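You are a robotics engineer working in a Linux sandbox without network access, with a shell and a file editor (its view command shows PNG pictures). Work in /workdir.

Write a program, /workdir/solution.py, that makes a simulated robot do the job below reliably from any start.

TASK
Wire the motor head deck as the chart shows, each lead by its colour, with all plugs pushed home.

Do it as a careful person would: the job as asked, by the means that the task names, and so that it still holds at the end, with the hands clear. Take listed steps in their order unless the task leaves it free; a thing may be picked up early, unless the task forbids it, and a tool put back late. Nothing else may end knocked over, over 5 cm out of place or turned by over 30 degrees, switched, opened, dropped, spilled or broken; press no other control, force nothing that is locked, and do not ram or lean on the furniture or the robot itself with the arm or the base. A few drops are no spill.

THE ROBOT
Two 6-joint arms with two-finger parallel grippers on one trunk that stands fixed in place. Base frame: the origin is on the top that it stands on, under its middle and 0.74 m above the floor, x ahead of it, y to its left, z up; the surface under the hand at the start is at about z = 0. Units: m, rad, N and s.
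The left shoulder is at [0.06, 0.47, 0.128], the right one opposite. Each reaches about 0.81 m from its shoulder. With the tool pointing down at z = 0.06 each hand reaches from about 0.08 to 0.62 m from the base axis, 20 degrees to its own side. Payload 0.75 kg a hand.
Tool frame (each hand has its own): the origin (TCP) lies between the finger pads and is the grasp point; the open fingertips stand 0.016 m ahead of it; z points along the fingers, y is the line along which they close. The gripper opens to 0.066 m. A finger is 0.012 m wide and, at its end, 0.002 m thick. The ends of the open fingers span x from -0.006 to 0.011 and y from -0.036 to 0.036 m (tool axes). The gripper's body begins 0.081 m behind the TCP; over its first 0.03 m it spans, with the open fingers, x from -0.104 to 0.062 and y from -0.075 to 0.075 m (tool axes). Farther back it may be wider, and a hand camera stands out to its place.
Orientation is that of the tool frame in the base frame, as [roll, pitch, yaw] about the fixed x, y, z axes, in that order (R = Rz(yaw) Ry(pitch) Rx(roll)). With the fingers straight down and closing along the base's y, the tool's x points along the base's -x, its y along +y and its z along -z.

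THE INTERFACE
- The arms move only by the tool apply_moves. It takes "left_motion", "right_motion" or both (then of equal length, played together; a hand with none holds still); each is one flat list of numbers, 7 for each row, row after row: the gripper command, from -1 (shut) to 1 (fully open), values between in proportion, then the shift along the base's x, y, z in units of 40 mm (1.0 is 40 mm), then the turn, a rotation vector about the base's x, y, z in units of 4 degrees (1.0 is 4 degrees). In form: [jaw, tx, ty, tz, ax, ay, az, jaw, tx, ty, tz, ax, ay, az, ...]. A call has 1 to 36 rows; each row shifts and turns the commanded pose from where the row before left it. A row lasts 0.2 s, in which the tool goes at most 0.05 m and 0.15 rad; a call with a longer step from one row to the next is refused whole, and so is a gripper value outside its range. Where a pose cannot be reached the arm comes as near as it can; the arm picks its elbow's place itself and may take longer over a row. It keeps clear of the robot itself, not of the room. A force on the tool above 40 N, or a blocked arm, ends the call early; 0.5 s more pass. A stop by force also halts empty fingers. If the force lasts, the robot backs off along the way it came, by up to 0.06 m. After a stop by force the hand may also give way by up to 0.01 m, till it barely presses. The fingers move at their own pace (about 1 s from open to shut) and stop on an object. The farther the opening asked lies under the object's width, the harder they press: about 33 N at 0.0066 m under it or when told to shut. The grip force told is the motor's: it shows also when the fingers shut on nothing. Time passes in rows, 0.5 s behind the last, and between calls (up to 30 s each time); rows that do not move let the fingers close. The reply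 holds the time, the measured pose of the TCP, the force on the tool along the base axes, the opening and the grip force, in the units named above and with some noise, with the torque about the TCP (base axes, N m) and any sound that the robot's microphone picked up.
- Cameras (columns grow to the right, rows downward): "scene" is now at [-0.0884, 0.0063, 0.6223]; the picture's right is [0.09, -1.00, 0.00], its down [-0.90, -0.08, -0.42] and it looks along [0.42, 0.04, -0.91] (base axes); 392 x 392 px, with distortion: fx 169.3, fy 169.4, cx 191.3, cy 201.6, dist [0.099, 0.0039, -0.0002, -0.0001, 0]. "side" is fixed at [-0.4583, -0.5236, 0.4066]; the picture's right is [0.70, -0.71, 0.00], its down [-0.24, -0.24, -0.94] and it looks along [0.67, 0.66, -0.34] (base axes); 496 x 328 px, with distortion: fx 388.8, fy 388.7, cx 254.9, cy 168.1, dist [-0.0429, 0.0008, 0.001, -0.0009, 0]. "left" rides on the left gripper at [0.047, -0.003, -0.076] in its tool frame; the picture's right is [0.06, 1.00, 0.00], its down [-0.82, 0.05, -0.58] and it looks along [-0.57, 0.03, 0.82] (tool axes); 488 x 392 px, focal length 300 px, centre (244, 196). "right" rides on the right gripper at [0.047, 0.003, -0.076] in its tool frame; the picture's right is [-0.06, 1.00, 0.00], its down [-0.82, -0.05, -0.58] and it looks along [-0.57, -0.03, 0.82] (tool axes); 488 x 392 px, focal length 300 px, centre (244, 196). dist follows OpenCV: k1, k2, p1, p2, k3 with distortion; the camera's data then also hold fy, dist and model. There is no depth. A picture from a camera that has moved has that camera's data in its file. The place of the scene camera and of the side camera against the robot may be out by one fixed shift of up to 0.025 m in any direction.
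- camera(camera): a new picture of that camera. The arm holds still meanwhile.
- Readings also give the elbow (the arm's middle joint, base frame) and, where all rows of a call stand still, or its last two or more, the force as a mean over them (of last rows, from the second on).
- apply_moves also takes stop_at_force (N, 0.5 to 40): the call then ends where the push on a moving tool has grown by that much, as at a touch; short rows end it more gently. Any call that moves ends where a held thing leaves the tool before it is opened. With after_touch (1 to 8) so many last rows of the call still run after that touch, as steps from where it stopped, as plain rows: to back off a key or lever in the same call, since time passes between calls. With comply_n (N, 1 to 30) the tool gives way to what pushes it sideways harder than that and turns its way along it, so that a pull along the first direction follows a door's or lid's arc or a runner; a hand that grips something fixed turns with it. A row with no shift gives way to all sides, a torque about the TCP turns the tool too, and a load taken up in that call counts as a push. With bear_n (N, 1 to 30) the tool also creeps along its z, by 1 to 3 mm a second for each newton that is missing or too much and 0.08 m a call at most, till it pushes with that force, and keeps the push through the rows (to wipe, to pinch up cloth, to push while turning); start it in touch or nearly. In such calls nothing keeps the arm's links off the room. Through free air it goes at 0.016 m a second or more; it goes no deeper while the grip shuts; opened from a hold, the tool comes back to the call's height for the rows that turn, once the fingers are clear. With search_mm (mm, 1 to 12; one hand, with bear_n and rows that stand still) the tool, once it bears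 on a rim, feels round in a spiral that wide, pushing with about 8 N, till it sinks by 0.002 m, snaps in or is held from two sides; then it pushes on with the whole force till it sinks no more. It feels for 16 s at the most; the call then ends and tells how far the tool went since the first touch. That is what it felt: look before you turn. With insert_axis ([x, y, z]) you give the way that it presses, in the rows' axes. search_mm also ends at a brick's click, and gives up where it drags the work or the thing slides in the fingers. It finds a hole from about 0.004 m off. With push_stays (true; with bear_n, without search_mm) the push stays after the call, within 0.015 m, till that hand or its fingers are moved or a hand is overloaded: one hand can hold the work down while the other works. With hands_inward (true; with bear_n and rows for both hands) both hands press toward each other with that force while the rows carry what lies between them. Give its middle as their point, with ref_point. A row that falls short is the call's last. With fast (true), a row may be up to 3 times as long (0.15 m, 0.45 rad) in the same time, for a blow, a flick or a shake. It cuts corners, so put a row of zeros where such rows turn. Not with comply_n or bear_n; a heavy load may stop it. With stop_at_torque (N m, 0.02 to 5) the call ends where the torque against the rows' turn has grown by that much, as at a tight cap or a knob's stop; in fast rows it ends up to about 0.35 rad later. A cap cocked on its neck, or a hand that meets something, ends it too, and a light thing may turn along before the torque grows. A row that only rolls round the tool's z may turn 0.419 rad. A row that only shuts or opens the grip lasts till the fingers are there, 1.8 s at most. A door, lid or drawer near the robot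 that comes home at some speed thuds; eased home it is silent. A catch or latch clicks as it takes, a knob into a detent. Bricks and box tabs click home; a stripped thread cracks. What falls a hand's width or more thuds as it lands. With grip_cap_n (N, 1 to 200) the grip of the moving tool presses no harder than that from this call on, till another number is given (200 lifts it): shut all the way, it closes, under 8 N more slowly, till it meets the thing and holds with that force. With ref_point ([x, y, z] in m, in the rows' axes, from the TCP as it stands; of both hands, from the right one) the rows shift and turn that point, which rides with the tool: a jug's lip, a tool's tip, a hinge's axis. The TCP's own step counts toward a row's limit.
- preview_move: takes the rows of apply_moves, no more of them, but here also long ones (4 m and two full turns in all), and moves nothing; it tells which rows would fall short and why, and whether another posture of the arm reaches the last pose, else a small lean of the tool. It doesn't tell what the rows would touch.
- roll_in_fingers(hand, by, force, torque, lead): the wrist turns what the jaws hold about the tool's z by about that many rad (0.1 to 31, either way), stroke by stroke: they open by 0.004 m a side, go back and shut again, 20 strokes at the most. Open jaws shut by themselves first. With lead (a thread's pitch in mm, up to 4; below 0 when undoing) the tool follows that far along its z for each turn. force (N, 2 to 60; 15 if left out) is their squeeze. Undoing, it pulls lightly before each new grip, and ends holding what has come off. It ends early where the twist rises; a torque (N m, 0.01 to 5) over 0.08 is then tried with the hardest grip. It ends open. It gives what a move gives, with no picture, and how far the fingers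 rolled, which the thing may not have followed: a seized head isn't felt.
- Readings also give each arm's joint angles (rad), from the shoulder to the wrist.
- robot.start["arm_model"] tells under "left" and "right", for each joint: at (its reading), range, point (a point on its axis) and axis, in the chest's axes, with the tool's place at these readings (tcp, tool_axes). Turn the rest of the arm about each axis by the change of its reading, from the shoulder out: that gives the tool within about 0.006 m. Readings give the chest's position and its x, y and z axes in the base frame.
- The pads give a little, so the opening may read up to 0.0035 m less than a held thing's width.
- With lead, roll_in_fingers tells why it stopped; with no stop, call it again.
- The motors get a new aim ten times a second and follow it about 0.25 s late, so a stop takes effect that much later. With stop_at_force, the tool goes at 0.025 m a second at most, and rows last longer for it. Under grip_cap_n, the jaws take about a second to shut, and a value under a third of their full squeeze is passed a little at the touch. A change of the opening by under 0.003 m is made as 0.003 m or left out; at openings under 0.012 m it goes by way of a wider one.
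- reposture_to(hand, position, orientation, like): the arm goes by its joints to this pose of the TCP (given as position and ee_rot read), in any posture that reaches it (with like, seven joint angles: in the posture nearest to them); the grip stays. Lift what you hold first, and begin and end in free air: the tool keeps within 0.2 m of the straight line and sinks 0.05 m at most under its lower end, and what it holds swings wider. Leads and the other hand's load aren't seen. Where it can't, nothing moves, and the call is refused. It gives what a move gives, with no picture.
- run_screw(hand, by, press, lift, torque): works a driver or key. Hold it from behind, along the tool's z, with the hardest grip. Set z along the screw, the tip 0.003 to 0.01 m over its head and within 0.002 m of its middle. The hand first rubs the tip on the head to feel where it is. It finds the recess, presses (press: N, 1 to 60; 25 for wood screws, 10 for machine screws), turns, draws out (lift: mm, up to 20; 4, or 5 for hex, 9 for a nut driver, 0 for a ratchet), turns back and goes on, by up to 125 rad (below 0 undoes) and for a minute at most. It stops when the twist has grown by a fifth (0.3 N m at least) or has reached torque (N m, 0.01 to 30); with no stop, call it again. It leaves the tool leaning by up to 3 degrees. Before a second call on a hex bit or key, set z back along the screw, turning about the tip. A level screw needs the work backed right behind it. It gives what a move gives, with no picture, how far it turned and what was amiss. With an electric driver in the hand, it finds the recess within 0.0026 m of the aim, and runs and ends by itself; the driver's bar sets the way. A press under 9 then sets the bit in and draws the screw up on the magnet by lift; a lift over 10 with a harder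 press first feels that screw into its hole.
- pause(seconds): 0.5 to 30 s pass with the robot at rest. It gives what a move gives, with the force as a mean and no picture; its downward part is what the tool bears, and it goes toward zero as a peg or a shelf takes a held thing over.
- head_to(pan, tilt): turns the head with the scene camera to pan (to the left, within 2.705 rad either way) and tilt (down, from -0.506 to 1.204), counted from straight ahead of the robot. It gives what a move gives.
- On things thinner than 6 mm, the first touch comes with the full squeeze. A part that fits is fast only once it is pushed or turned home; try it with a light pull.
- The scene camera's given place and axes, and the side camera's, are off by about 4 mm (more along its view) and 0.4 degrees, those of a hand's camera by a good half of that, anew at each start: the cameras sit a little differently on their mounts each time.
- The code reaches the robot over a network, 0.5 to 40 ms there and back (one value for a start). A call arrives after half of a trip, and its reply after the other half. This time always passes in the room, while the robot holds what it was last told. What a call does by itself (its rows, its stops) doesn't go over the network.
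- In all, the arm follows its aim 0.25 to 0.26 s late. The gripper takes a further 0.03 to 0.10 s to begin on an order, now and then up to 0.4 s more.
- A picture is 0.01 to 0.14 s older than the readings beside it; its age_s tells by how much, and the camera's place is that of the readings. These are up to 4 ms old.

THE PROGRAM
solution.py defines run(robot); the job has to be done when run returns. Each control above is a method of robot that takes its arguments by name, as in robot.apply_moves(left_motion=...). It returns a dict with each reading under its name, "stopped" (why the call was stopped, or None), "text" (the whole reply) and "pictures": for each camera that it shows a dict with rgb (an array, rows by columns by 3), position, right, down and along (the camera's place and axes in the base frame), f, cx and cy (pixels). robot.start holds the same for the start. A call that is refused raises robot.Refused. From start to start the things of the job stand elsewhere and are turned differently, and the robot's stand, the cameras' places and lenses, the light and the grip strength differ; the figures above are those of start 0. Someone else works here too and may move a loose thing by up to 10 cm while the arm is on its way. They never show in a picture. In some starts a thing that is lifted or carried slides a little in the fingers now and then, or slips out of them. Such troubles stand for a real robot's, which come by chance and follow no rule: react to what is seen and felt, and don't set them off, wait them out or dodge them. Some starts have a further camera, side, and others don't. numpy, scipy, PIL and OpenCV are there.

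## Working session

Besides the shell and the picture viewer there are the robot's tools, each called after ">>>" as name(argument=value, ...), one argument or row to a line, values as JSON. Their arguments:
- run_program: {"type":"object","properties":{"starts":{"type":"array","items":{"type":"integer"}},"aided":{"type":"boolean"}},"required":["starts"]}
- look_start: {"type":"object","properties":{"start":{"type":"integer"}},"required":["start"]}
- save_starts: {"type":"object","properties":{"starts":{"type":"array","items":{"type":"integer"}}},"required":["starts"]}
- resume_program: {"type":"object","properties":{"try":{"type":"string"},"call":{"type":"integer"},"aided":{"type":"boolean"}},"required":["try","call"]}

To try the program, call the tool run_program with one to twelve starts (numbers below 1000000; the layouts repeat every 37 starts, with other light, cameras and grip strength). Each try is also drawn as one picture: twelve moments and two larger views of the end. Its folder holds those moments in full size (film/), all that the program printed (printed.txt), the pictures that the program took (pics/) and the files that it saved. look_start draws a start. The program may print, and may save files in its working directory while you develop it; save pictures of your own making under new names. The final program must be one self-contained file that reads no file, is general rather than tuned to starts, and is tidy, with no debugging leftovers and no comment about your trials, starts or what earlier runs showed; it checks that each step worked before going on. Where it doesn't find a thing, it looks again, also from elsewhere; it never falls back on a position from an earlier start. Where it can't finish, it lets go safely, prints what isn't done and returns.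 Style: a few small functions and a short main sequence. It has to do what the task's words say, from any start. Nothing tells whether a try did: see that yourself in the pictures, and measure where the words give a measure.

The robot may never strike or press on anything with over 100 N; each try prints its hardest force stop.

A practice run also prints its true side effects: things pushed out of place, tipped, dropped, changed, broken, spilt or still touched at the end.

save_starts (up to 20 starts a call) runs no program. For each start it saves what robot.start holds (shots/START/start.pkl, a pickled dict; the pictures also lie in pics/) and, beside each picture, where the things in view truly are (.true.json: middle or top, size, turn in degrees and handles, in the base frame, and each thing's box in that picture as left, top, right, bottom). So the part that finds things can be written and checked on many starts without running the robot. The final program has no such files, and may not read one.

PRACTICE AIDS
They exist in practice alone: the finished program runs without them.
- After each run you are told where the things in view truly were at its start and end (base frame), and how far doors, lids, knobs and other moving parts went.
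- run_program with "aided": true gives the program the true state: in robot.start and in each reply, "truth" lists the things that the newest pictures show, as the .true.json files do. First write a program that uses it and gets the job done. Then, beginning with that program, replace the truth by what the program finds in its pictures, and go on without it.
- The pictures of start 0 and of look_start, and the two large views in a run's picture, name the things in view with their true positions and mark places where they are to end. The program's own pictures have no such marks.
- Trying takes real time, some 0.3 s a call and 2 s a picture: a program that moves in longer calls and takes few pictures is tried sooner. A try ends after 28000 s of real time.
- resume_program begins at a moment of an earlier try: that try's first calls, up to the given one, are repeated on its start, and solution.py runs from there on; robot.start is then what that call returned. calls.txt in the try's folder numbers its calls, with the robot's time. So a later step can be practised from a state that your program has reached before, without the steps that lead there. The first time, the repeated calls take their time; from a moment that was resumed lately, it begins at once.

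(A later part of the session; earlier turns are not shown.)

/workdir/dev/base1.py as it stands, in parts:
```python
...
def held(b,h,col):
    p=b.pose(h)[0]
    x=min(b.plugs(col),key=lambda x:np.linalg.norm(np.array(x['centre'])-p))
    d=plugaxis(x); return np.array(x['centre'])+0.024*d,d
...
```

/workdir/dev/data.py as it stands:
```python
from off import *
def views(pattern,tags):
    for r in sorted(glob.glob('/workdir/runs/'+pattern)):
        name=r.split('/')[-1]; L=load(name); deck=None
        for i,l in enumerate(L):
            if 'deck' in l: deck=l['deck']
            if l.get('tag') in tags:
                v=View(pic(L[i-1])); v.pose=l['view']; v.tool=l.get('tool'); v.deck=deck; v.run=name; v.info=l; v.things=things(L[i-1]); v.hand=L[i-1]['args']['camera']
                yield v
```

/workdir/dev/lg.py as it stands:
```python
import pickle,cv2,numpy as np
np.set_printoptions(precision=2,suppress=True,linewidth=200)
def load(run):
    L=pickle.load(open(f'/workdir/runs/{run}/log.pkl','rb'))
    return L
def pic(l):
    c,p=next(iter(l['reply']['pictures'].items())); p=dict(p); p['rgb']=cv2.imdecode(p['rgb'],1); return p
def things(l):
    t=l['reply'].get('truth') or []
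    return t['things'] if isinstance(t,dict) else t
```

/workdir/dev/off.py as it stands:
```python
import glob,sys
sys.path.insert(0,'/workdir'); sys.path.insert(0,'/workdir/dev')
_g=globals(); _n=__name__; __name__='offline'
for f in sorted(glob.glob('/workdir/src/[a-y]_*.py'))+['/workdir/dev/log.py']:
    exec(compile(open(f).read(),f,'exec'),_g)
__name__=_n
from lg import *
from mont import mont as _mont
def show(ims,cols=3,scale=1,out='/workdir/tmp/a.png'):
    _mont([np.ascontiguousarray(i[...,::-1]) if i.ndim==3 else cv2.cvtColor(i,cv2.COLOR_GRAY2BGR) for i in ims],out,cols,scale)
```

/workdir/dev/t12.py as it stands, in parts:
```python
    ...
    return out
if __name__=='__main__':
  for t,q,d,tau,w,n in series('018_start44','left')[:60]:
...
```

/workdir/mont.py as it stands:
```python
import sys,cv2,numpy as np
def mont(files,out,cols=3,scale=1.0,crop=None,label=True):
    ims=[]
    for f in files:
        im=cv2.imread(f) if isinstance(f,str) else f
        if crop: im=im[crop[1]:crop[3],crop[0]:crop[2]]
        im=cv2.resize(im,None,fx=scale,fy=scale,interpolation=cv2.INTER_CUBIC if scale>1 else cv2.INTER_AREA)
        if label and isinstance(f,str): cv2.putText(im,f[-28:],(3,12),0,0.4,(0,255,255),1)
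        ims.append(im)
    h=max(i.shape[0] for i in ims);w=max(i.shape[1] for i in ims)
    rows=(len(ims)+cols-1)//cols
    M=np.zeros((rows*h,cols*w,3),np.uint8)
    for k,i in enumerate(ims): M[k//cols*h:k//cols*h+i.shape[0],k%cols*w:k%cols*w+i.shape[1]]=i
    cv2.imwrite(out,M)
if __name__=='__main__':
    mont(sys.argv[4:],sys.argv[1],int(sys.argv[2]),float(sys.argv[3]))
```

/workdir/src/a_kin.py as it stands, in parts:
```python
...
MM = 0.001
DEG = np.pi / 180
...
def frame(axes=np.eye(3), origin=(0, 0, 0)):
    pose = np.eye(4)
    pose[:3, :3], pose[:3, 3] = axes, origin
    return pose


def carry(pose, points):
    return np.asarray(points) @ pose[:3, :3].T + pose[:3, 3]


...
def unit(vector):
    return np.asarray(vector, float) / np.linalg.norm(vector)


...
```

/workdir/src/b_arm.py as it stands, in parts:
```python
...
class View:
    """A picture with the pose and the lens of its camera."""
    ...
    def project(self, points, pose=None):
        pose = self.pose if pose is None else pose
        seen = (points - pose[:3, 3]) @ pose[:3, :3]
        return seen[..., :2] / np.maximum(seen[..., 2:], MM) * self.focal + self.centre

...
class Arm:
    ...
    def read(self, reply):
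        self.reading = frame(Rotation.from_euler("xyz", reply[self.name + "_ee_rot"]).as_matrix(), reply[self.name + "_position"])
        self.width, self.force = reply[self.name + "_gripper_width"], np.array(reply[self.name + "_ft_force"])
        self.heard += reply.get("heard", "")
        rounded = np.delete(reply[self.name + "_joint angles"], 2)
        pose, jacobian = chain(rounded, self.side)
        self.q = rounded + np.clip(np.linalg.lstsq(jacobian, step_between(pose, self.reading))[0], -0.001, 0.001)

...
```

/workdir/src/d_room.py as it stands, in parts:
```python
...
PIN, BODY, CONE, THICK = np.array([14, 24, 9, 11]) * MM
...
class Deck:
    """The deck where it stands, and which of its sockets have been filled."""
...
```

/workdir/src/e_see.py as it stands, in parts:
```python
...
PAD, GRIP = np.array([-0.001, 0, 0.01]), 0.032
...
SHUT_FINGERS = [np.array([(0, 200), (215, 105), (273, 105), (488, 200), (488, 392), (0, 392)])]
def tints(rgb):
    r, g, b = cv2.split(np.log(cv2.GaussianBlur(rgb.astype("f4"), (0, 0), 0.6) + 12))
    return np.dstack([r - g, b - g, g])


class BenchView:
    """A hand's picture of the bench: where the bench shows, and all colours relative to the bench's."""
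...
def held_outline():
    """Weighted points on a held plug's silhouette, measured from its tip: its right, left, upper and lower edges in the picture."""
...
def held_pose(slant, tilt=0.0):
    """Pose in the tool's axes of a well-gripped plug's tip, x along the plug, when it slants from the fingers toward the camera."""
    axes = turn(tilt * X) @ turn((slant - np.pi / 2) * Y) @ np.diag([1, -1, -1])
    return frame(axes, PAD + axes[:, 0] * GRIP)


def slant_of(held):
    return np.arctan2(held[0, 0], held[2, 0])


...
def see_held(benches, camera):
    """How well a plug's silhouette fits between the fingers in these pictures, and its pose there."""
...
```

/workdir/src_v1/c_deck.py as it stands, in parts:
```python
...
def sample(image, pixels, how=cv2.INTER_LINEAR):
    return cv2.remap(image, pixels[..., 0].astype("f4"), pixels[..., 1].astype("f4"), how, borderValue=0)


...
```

View /workdir/tmp/a.png

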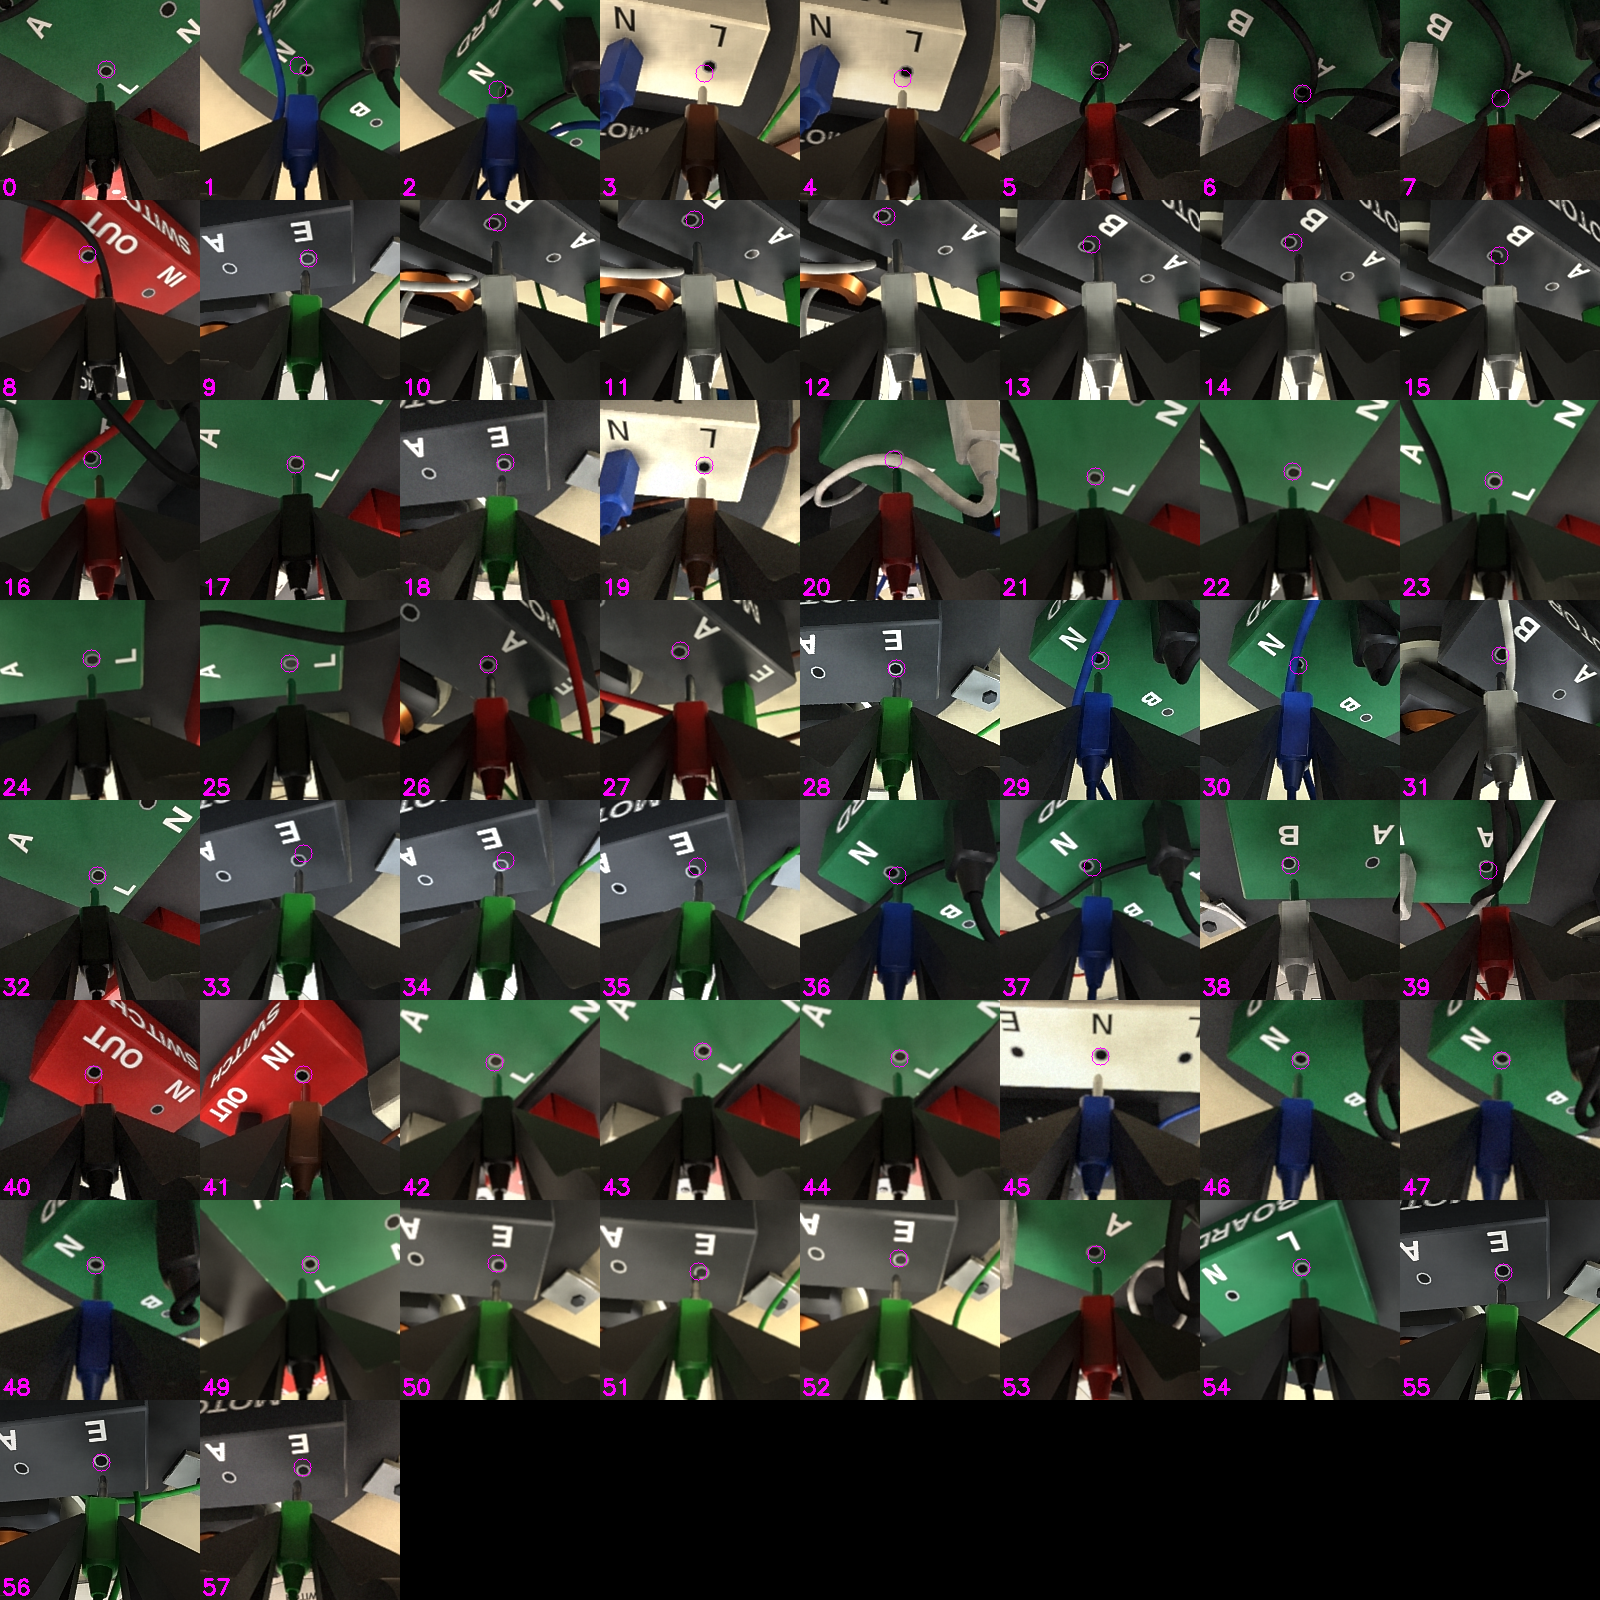

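```bash
cd /workdir/dev && cat > t24.py <<'EOF'
from data import *
ims=[]
for p in sys.argv[1:]:
    for v in list(views(p,['final']))[-1:]:
        ims.append(v.rgb[:300,60:440].copy())
show(ims,4,1.05)
EOF
python3 t24.py 020_start15 020_start2 020_start9 020_start1; cd ..; ls runs/020_start15/film | head -20
```

```text
00_0s.png
01_25s.png
02_64s.png
03_91s.png
04_142s.png
05_180s.png
06_278s.png
07_347s.png
08_501s.png
09_620s.png
10_814s.png
11_881s.png
```

View /workdir/tmp/a.png

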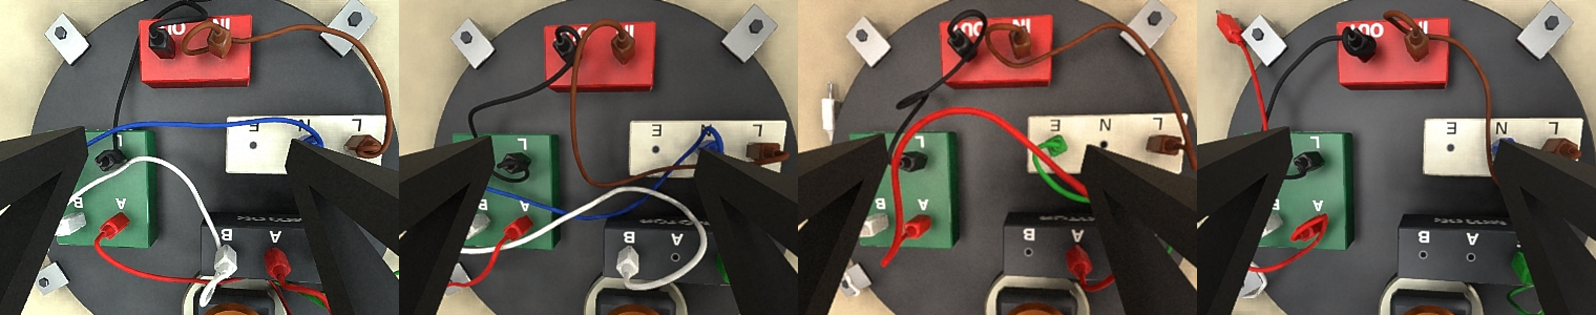

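View /workdir/runs/020_start15/film.png

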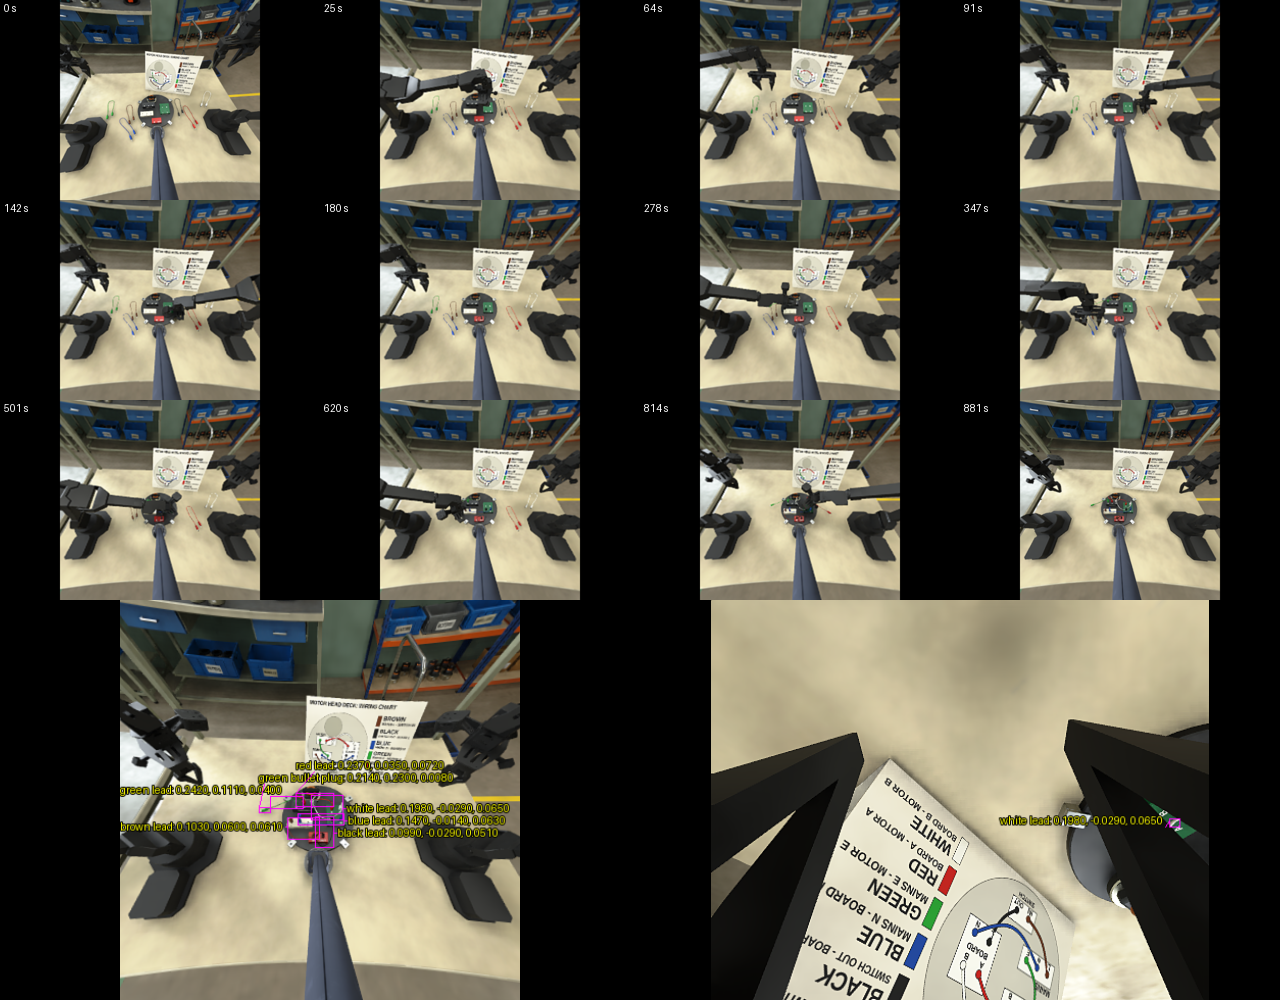

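```bash
cd /workdir/dev && cat > mk_held.py <<'EOF'
from data import *
D=[]
for r in sorted(glob.glob('/workdir/runs/'+sys.argv[1])):
    name=r.split('/')[-1]; L=load(name); pair=[]; w={}
    for i,l in enumerate(L):
        if 'deck' in l: deck=l['deck']
        if l.get('call')=='apply_moves': w={h:l['reply'][h+'_gripper_width'] for h in ('left','right')}
        if l.get('tag')=='pivoted':
            p=next(iter(L[i-1]['reply']['pictures'].values()))
            T=[t for t in things(L[i-1]) if t['name']==l['colour']+' bullet plug']
            t=min(T,key=lambda t:np.linalg.norm(t['centre']-l['tool'][:3,3])) if T else None
            if t and np.linalg.norm(t['centre']-l['tool'][:3,3])>0.05: t=None
            pair.append(dict(p=p,pose=l['view'],tool=l['tool'],mount=l['mount'],truth=t))
            if len(pair)==2: D.append(dict(run=name,colour=l['colour'],deck=deck,views=pair,width=w[L[i-1]['args']['camera']],hand=L[i-1]['args']['camera'])); pair=[]
pickle.dump(D,open(sys.argv[2],'wb')); print(len(D)); print(D[0]['views'][0]['truth'])
EOF
python3 mk_held.py '020*' ../tmp/held.pkl
cat > t25.py <<'EOF'
from off import *
import time
D=pickle.load(open('../tmp/held.pkl','rb'))
def vs(d):
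    out=[]
    for e in d['views']:
        p=dict(e['p']); p['rgb']=cv2.imdecode(p['rgb'],1); v=View(p); v.pose=e['pose']; out.append(v)
    return out
def truth(d):
    e=d['views'][1]; t=e['truth']
    if not t or t.get('tilt') is None: return np.nan,np.nan
    return t['tilt']-np.arcsin(e['tool'][2,0])/DEG, t['centre'][2]
def evaluate(fit,sel=slice(None)):
    R=[]
    for d in D[sel]:
        s,h=fit(d); ts,tz=truth(d)
        R.append((s,slant_of(h)/DEG,ts,(carry(d['views'][1]['tool']@h,-0.0235*X)[2]-tz)/MM,h))
    return R
def report(R):
    A=np.array([r[:4] for r in R]); err=A[:,1]-A[:,2]; k=~np.isnan(err)&(A[:,2]<75)
    print('n',k.sum(),'err>4:',(abs(err[k])>4).sum(),'median',np.median(err[k]).round(2),'sd',err[k&(abs(err)<4)].std().round(2),'dz',np.median(A[k,3]).round(2),A[k&(abs(err)<4),3].std().round(2))
    print('good scores pct',np.percentile(A[k&(abs(err)<=4),0],[0,2,10,25,50]),'bad scores',np.sort(A[~np.isnan(err)&(abs(err)>4),0]))
    print('no truth',np.percentile(A[np.isnan(err),0],[0,2,10,25,50]))
    return A,err
def draw(d,h,label=''):
    v=vs(d)[1]; im=cv2.resize(v.rgb[60:260,174:314],None,fx=2,fy=2,interpolation=cv2.INTER_CUBIC)
    for part in held_outline(*([d['width']] if held_outline.__code__.co_argcount else [])):
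        for p in v.project(carry(h,part[:,:3]),d['views'][1]['mount']): cv2.circle(im,tuple(((p-[174,60])*2+0.5).round().astype(int)),1,(255,0,255),-1)
    cv2.putText(im,label,(2,394),0,0.6,(255,0,255),2); return im
if __name__=='__main__':
    t=time.time()
    R=evaluate(lambda d: see_held([BenchView(v,Deck(d['deck']),SHUT_FINGERS) for v in vs(d)],d['views'][1]['mount']))
    print(time.time()-t); report(R); pickle.dump(R,open('../tmp/R0.pkl','wb'))
EOF
python3 t25.py
```

```text
433
{'name': 'black bullet plug', 'centre': [0.139, -0.103, 0.047], 'size': [0.011, 0.011, 0.048], 'yaw': 150.0, 'tilt': 23, 'foot_top_z': [0.023, 0.072]}
263.6344966888428
n 350 err>4: 33 median 0.11 sd 0.97 dz -0.75 0.97
good scores pct [0.9  1.46 2.4  3.01 3.73] bad scores [0.81 1.11 1.39 1.56 1.61 1.69 1.76 1.91 1.98 1.98 2.07 2.16 2.16 2.37 2.48 2.54 2.56 2.57 2.58 2.61 2.65 2.76 2.78 2.8  2.85 3.03 3.07 3.07 3.19 3.2  3.22 3.22 3.24 3.26 3.28 3.28 3.29 3.32 3.36
 3.37 3.38 3.39 3.41 3.42 3.42 3.44 3.46 3.48 3.48 3.49 3.51 3.55 3.6  3.64 3.72 3.77 3.85 3.91 4.01 4.02 4.17 4.19 4.32 4.38]
no truth [2.47 2.94 3.55 4.08 4.56]
```

```bash
cd /workdir/dev && cat > t26.py <<'EOF'
from t25 import *
R=pickle.load(open(sys.argv[1],'rb')); A,err=report(R); ims=[]; last=None
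for i in np.where(abs(err)>4)[0]:
    key=(D[i]['run'],D[i]['colour'],round(A[i,2]/6))
    if key==last: continue
    last=key; ims.append(draw(D[i],R[i][4],'%d s%.1f %.0f/%.0f'%(i,A[i,0],A[i,1],A[i,2])))
print(len(ims)); show(ims[:32],8,0.72)
EOF
python3 t26.py ../tmp/R0.pkl | tail -1
```

```text
28
```

View /workdir/tmp/a.png

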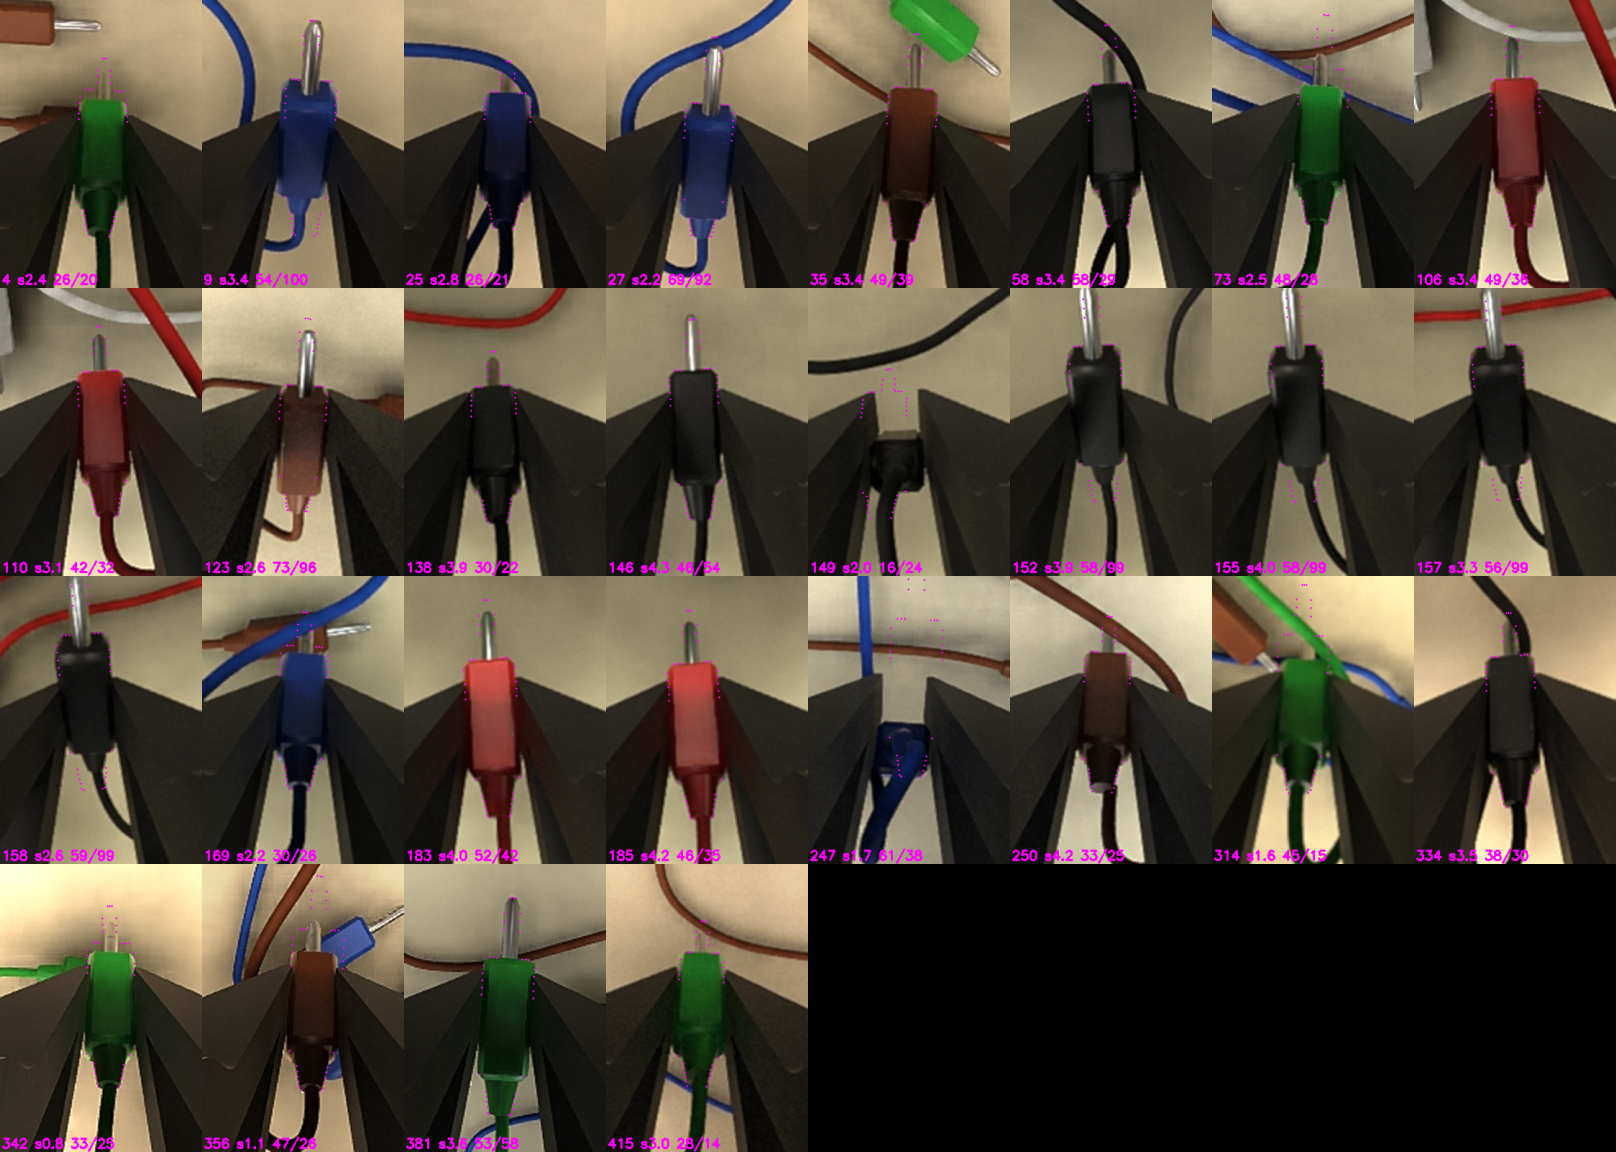

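```bash
cd /workdir/dev && cat > t27.py <<'EOF'
from t25 import *
import t25
from multiprocessing import Pool
P=dict(blur=1.3,sa=0.010,sp=0.006,keep=3,inside=0.5,tol=1.0,floor=5,tip=0.8,hw=5.3)
P.update(eval('dict(%s)'%(sys.argv[1] if len(sys.argv)>1 else '')))
def held_outline(front=1):
    def line(start, end, count, weight):
        return np.c_[np.linspace(start, end, count) * MM, np.full(count, weight / count)]
    hw=P['hw']; f=front
    right, left = (np.r_[line((-16, hw * s, 4.3), (-22, hw * s, 4.3), 5, 1), line((-7, 1.65 * s, 0), (-3, 1.65 * s, 0), 3, 0.4),
                         line((-42, 3.2 * s, 0), (-46.3, 2.5 * s, 0), 5, 0.7)] for s in (-1, 1))
    upper = np.r_[line((-14.3, -4, 5.2*f), (-14.3, -2.6, 5.2*f), 3, 0.75), line((-14.3, 4, 5.2*f), (-14.3, 2.6, 5.2*f), 3, 0.75),
                  line((-0.2, -0.5, 1.2*f), (-0.2, 0.5, 1.2*f), 3, P['tip'])]
    lower = np.r_[line((-38.3, -4.8, -3.5*f), (-38.3, 4.8, -3.5*f), 2, 0.8), line((-46.8, -2.1, -1.3*f), (-46.8, 2.1, -1.3*f), 2, 0.6)]
    return right, left, upper, lower
def silhouette_maps(views):
    seen=np.array([tints(v.rgb) for v in views])
    top=seen[:,30:115,190:300].reshape(-1,3)
    bench=np.median(top[top[:,2]>=np.median(top[:,2])],axis=0)
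    bare=np.exp(-0.5*(((seen-bench)/(np.array([0.14,0.2,0.55])*P['tol']))**2).sum(-1))
    pick=cv2.GaussianBlur(bare.transpose(1,2,0),(0,0),1.0).argmax(2)
    w=cv2.GaussianBlur(np.eye(len(views))[pick],(0,0),1.5).transpose(2,0,1)
    rgb=(np.array([v.rgb for v in views])*w[...,None]).sum(0).astype('f4'); bare=(bare*w).sum(0).astype('f4')
    smooth,maps=cv2.GaussianBlur(rgb,(0,0),0.7),[]
    for right, down in ((1, 0), (-1, 0), (0, -1), (0, 1)):
        slope = np.linalg.norm(cv2.Sobel(smooth, -1, abs(right), abs(down), scale=0.125), axis=2)
        peak = cv2.dilate(slope, np.ones((1 + 6 * abs(down), 1 + 6 * abs(right))))
        maps.append(slope / (peak + P['floor']) * np.roll(bare, (-3 * down, -3 * right), (0, 1))*(1-P['inside']*np.roll(bare, (2 * down, 2 * right), (0, 1))))
    return maps,rgb
def search(maps,view,camera,middle,slant,tilt,cell,reach):
    front=np.array([-PIN, 0, 0]); ray = unit(middle - camera[:3, 3])
    steps = np.stack(np.meshgrid(*(np.arange(-n, n + 1) for n in reach)),-1).reshape(-1,3) * cell * MM
    places=middle + steps @ [unit(np.cross(Y, ray)), Y, ray]
    usual=held_pose(slant,tilt); axes=usual[:3,:3]
    outline=held_outline(np.clip(4*ray@axes[:,0],-1,1))
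    score = sum(sample(edges, view.project(places[:, None] + (part[:, :3] - front) @ axes.T, camera)) @ part[:, 3] for edges, part in zip(maps, outline))
    score -= (((places - carry(usual, front))@axes / [P['sa'],0.008,P['sp']]) ** 2).sum(1)
    return score.max(), frame(axes, places[score.argmax()] - axes @ front)
def see_held(views,camera):
    maps,_=silhouette_maps(views); soft=[cv2.GaussianBlur(m,(0,0),P['blur'])*1.5 for m in maps]; front=np.array([-PIN, 0, 0])
    rough=[search(soft,views[0],camera,carry(held_pose(s),front),s,0,(0.7,0.7,2),(14,4,4)) for s in np.arange(4,110,5)*DEG]
    fits=[]
    for _,h in sorted(rough,key=lambda f:-f[0])[:P['keep']]:
        fits+=[search(maps,views[0],camera,carry(h,front),slant_of(h)+ds*DEG,t*DEG,(0.25,0.25,0.8),(3,3,3)) for ds in (-3,-1.5,0,1.5,3) for t in (-4,-2,0,2,4)]
    return max(fits,key=lambda f:f[0])
def one(i):
    d=D[i]; s,h=see_held(vs(d),d['views'][1]['mount']); ts,tz=truth(d)
    return (s,slant_of(h)/DEG,ts,(carry(d['views'][1]['tool']@h,-0.0235*X)[2]-tz)/MM,h)
if __name__=='__main__':
    cv2.setNumThreads(1); t=time.time()
    with Pool(2) as pool: R=pool.map(one,range(len(D)))
    print(sys.argv[1:],time.time()-t); A,err=report(R); pickle.dump(R,open('../tmp/R1.pkl','wb'))
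    k=abs(err)<3; S=np.array([(carry(r[4],-GRIP*X)-PAD)@r[4][:3,:3]/MM for r in R]); print('slid',S[k].mean(0),S[k].std(0))
EOF
export OMP_NUM_THREADS=1 OPENBLAS_NUM_THREADS=1; python3 t27.py ''
```

```text
[''] 48.636595249176025
n 350 err>4: 24 median -0.01 sd 1.17 dz -0.95 0.94
good scores pct [1.98 2.51 3.03 3.55 4.02] bad scores [1.17 1.26 1.26 1.34 1.35 1.37 1.46 1.51 1.74 2.38 2.5  2.72 2.92 3.2  3.39 3.54 3.56 3.69 3.99 4.06 4.34 4.63 4.68 4.86]
no truth [2.   2.02 3.21 3.35 3.59]
slid [-1.8  -0.03 -0.83] [2.18 0.7  1.28]
```

```bash
cd /workdir/dev && python3 t26.py ../tmp/R1.pkl | tail -1
```

```text
15
```

View /workdir/tmp/a.png

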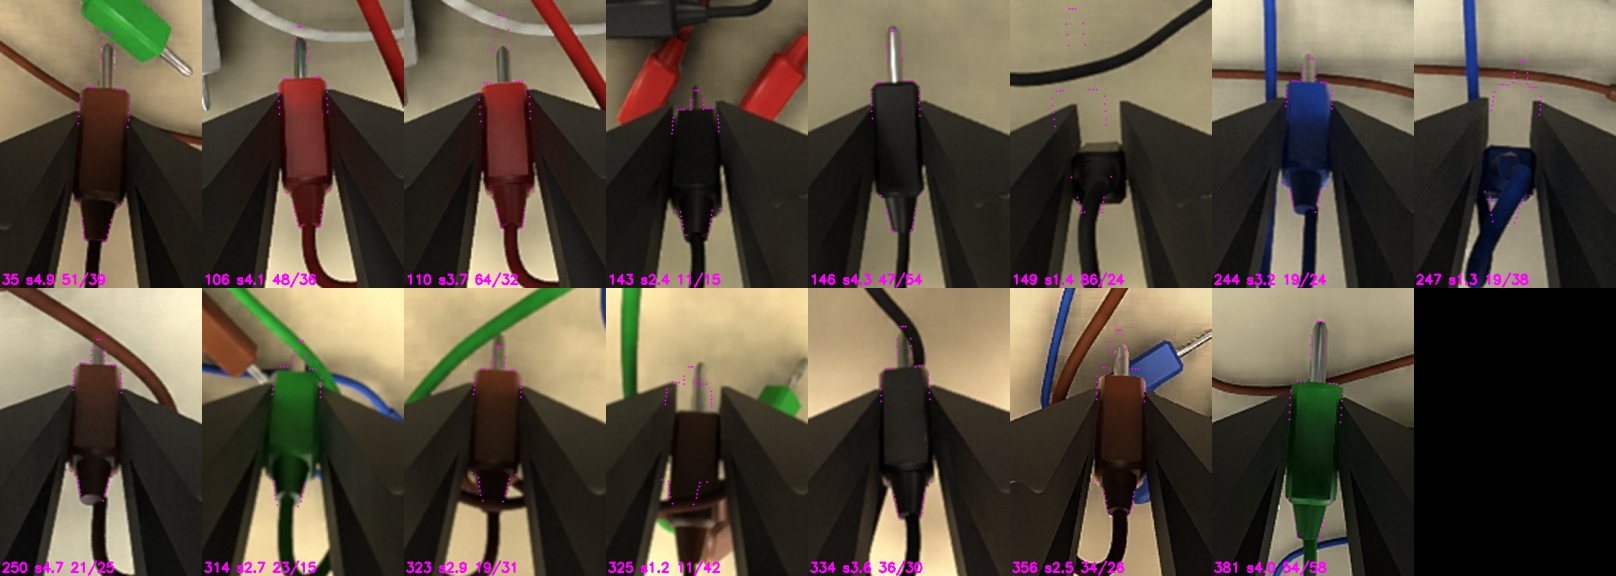

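```bash
cd /workdir/dev && cat > t28.py <<'EOF'
import sys; sys.argv=sys.argv[:1]
from t27 import *
import t27
ims=[]
for i in (35,106,110,146,183,244,250,381):
    d=D[i]; V=vs(d); cam=d['views'][1]['mount']; maps,rgb=silhouette_maps(V); ts,tz=truth(d)
    front=np.array([-PIN,0,0])
    s,h=max((search(maps,V[0],cam,carry(held_pose(ts*DEG),front),ts*DEG,t*DEG,(0.25,0.25,1),(30,8,7)) for t in (-2,0,2)),key=lambda f:f[0])
    im=cv2.resize(rgb[70:240,209:279].astype('u1'),None,fx=4,fy=4,interpolation=cv2.INTER_CUBIC); parts=[]
    for m,part in zip(maps,t27.held_outline()):
        px=V[0].project(carry(h,part[:,:3]),cam); parts.append(sample(m,px[None])[0])
        for p in px: cv2.circle(im,tuple(((p-[209,70])*4+1.5).round().astype(int)),1,(255,0,255),-1)
    print(i,round(s,2),ts.round(),((carry(h,-GRIP*X)-PAD)@h[:3,:3]/MM).round(1),'dz',((carry(d['views'][1]['tool']@h,-0.0235*X)[2]-tz)/MM).round(1),[ (p*10).round().astype(int).tolist() for p in parts])
    ims.append(im)
show(ims,8,0.72)
EOF
python3 t28.py
```

```text
35 4.73 39.0 [-1.8 -1.3  0.1] dz -0.9 [[8, 7, 6, 0, 0, 4, 3, 2, 9, 8, 9, 9, 9], [7, 7, 7, 0, 0, 1, 2, 4, 9, 8, 9, 8, 8], [8, 8, 8, 8, 8, 7, 1, 3, 5], [8, 7, 9, 8]]
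106 3.99 36.0 [-2.6  0.2 -0.6] dz -0.2 [[7, 2, 1, 0, 0, 1, 0, 1, 8, 8, 8, 8, 8], [7, 4, 0, 0, 0, 4, 5, 6, 7, 8, 8, 8, 8], [5, 8, 8, 8, 9, 8, 3, 5, 5], [5, 6, 7, 7]]
110 3.55 32.0 [-2.6  0.2 -2. ] dz -0.8 [[4, 1, 0, 0, 0, 2, 2, 3, 8, 8, 8, 8, 8], [5, 1, 0, 0, 0, 2, 1, 2, 7, 8, 8, 8, 8], [6, 8, 8, 8, 8, 8, 3, 6, 5], [3, 6, 6, 6]]
146 4.18 54.0 [-2.1 -0.4 -1.6] dz 0.3 [[8, 8, 1, 1, 0, 1, 2, 2, 9, 9, 8, 9, 7], [8, 7, 2, 0, 0, 1, 1, 1, 7, 8, 8, 7, 7], [9, 8, 8, 7, 7, 7, 4, 4, 4], [7, 5, 6, 7]]
183 4.25 42.0 [-4.1 -0.5  2.4] dz -0.6 [[8, 8, 1, 1, 0, 2, 3, 5, 9, 9, 9, 8, 8], [8, 7, 0, 0, 0, 2, 3, 5, 7, 8, 8, 8, 8], [8, 6, 7, 8, 7, 6, 6, 5, 5], [8, 8, 5, 6]]
244 2.95 24.0 [ 3.6  0.9 -4.8] dz 0.2 [[3, 4, 4, 0, 0, 3, 2, 2, 8, 8, 8, 7, 8], [4, 5, 2, 0, 0, 1, 0, 1, 8, 7, 7, 7, 7], [6, 7, 7, 5, 7, 7, 4, 5, 5], [4, 5, 7, 6]]
250 4.6 25.0 [ 1.6  1.  -1.3] dz -1.2 [[7, 8, 8, 5, 0, 7, 0, 0, 9, 9, 9, 9, 8], [6, 7, 7, 2, 0, 4, 5, 4, 8, 9, 8, 9, 8], [8, 8, 8, 8, 8, 8, 0, 0, 0], [8, 7, 7, 6]]
381 3.37 58.0 [-4.9  0.  -0. ] dz 2.3 [[8, 0, 0, 0, 0, 5, 5, 5, 6, 5, 5, 4, 3], [7, 0, 0, 0, 0, 3, 5, 4, 9, 9, 8, 9, 8], [7, 9, 8, 7, 8, 8, 0, 0, 0], [4, 5, 8, 9]]
```

View /workdir/tmp/a.png

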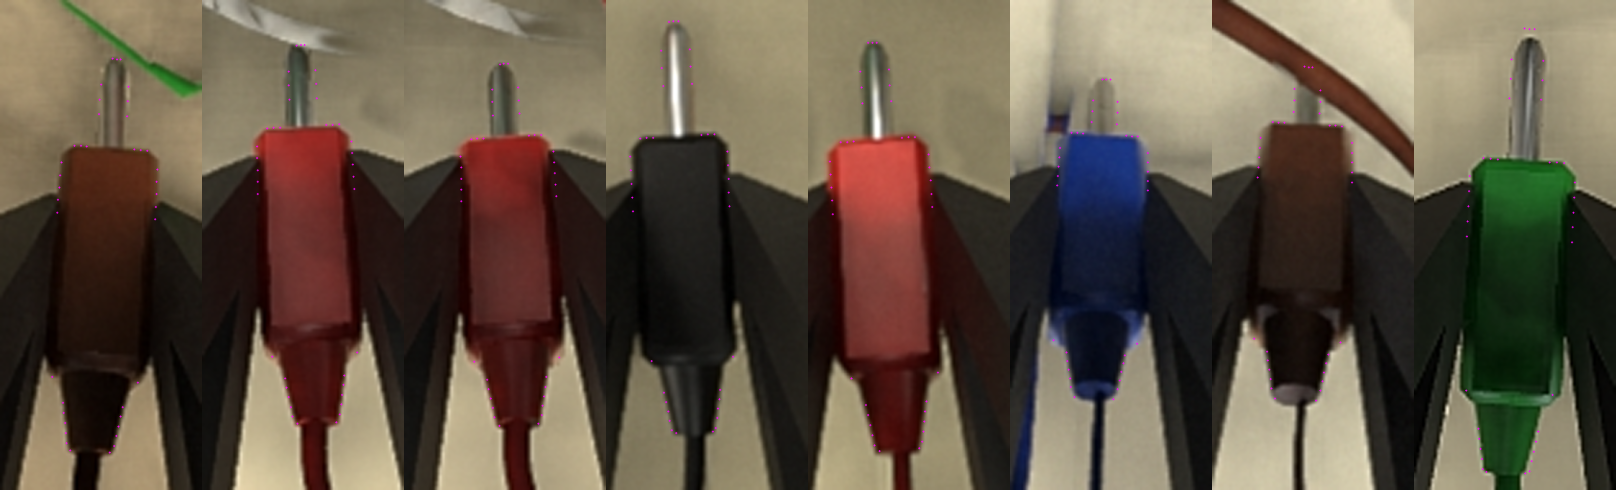

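```bash
cd /workdir/dev && python3 - <<'EOF'
s=open('t27.py').read()
s=s.replace("line((-16, hw * s, 4.3), (-22, hw * s, 4.3), 5, 1), line((-7, 1.65 * s, 0), (-3, 1.65 * s, 0), 3, 0.4)","line((-15.5, hw * s, 4), (-17.5, hw * s, 4), 3, P['wside']), line((-6, P['pr'] * s, 0), (-2, P['pr'] * s, 0), 3, P['wpin'])")
s=s.replace("tip=0.8,hw=5.3)","tip=1.2,hw=5.4,wside=0.4,wpin=0.6,pr=1.65,tx=-0.2)").replace("line((-0.2, -0.5, 1.2*f), (-0.2, 0.5, 1.2*f)","line((P['tx'], -0.5, 1.2*f), (P['tx'], 0.5, 1.2*f)")
s=s.replace("    k=abs(err)<3;","    print('bad',np.where(abs(err)>4)[0])\n    k=abs(err)<3;")
open('t27.py','w').write(s)
EOF
export OMP_NUM_THREADS=1 OPENBLAS_NUM_THREADS=1; for p in '' 'inside=0' 'inside=0,floor=3' 'inside=0,tx=-0.7' 'inside=0,tol=1.5' 'inside=0,sp=0.004'; do python3 t27.py "$p" | cut -c1-330; done
```

```text
[''] 48.87000775337219
n 350 err>4: 21 median 0.16 sd 1.08 dz -1.12 0.89
good scores pct [2.14 2.68 3.29 3.8  4.28] bad scores [1.27 1.38 1.38 1.43 1.44 1.54 1.67 1.98 2.05 2.78 3.02 3.11 3.18 3.18 3.77 3.96 4.22 4.4  4.5  4.72 4.86]
no truth [2.08 2.13 3.33 3.55 3.74]
bad [ 25  35 106 110 149 150 151 244 247 248 249 250 314 323 325 326 327 381 383 392 396]
slid [-1.73 -0.03 -0.95] [2.19 0.7  1.39]
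['inside=0'] 47.87726640701294
n 350 err>4: 23 median 0.09 sd 1.06 dz -0.96 0.96
good scores pct [2.27 3.22 3.74 4.39 4.85] bad scores [1.9  2.05 2.1  2.11 2.23 2.24 2.49 2.55 2.63 2.98 3.01 3.14 3.16 3.24 3.36 3.42 3.88 4.16 4.3  4.5  4.91 4.96 4.98 5.11]
no truth [2.97 2.99 4.81 5.11 5.23]
bad [ 25  27  35 106 110 149 150 151 169 247 248 249 314 323 325 326 327 334 342 356 381 383 392 396]
slid [-1.8  -0.03 -0.86] [2.24 0.71 1.37]
['inside=0,floor=3'] 46.155282735824585
n 350 err>4: 28 median 0.11 sd 1.04 dz -0.95 0.93
good scores pct [2.35 3.47 4.   4.63 5.12] bad scores [2.27 2.31 2.31 2.64 2.64 2.67 2.77 2.89 2.91 3.15 3.35 3.37 3.42 3.5  3.51 3.53 3.59 3.67 3.71 3.73 4.07 4.22 4.37 4.45 4.77 5.1  5.2  5.23 5.32]
no truth [3.21 3.26 5.12 5.35 5.48]
bad [ 25  27  35  73 106 110 149 150 151 169 243 247 248 249 314 315 323 325 326 327 334 342 343 356 357 381 383 392 396]
slid [-1.8  -0.04 -0.85] [2.26 0.71 1.38]
['inside=0,tx=-0.7'] 46.23855948448181
n 350 err>4: 19 median 1.58 sd 1.09 dz -1.3 1.06
good scores pct [2.01 3.04 3.73 4.38 4.82] bad scores [1.89 2.04 2.04 2.24 2.29 2.44 2.55 2.61 3.   3.08 3.16 3.16 3.2  3.21 3.33 3.49 3.61 4.21 4.45 4.53 4.54 4.93 4.96]
no truth [3.01 3.03 4.84 5.07 5.27]
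bad [ 18  21  22  29  73 106 146 150 151 169 247 248 249 314 323 324 325 326 327 334 342 356 396]
slid [-1.75 -0.03 -1.17] [2.25 0.72 1.4 ]
['inside=0,tol=1.5'] 45.98512053489685
n 350 err>4: 19 median 0.15 sd 1.07 dz -1.05 0.94
good scores pct [3.41 3.64 4.18 4.68 5.13] bad scores [2.01 2.07 2.16 2.28 2.43 2.44 2.83 2.98 3.04 3.51 3.58 3.63 4.09 4.18 4.51 4.85 5.09 5.15 5.18 5.37]
no truth [3.27 3.33 4.95 5.19 5.34]
bad [ 25  27 106 110 146 149 150 151 247 248 249 314 323 325 326 327 334 381 392 396]
slid [-1.75 -0.03 -0.91] [2.25 0.71 1.4 ]
['inside=0,sp=0.004'] 42.3135142326355
n 350 err>4: 23 median -0.14 sd 1.18 dz -0.63 1.16
good scores pct [2.25 3.01 3.66 4.32 4.79] bad scores [1.73 1.88 2.07 2.11 2.21 2.22 2.47 2.54 2.63 2.98 3.09 3.13 3.14 3.29 3.44 3.49 3.81 4.01 4.12 4.22 4.5  4.84 4.96 5.11]
no truth [2.96 2.99 4.79 5.02 5.18]
bad [ 27  35 110 149 150 151 169 206 244 247 248 249 314 323 325 326 327 334 342 356 381 383 392 396]
slid [-2.07 -0.02 -0.57] [2.14 0.72 0.96]
```

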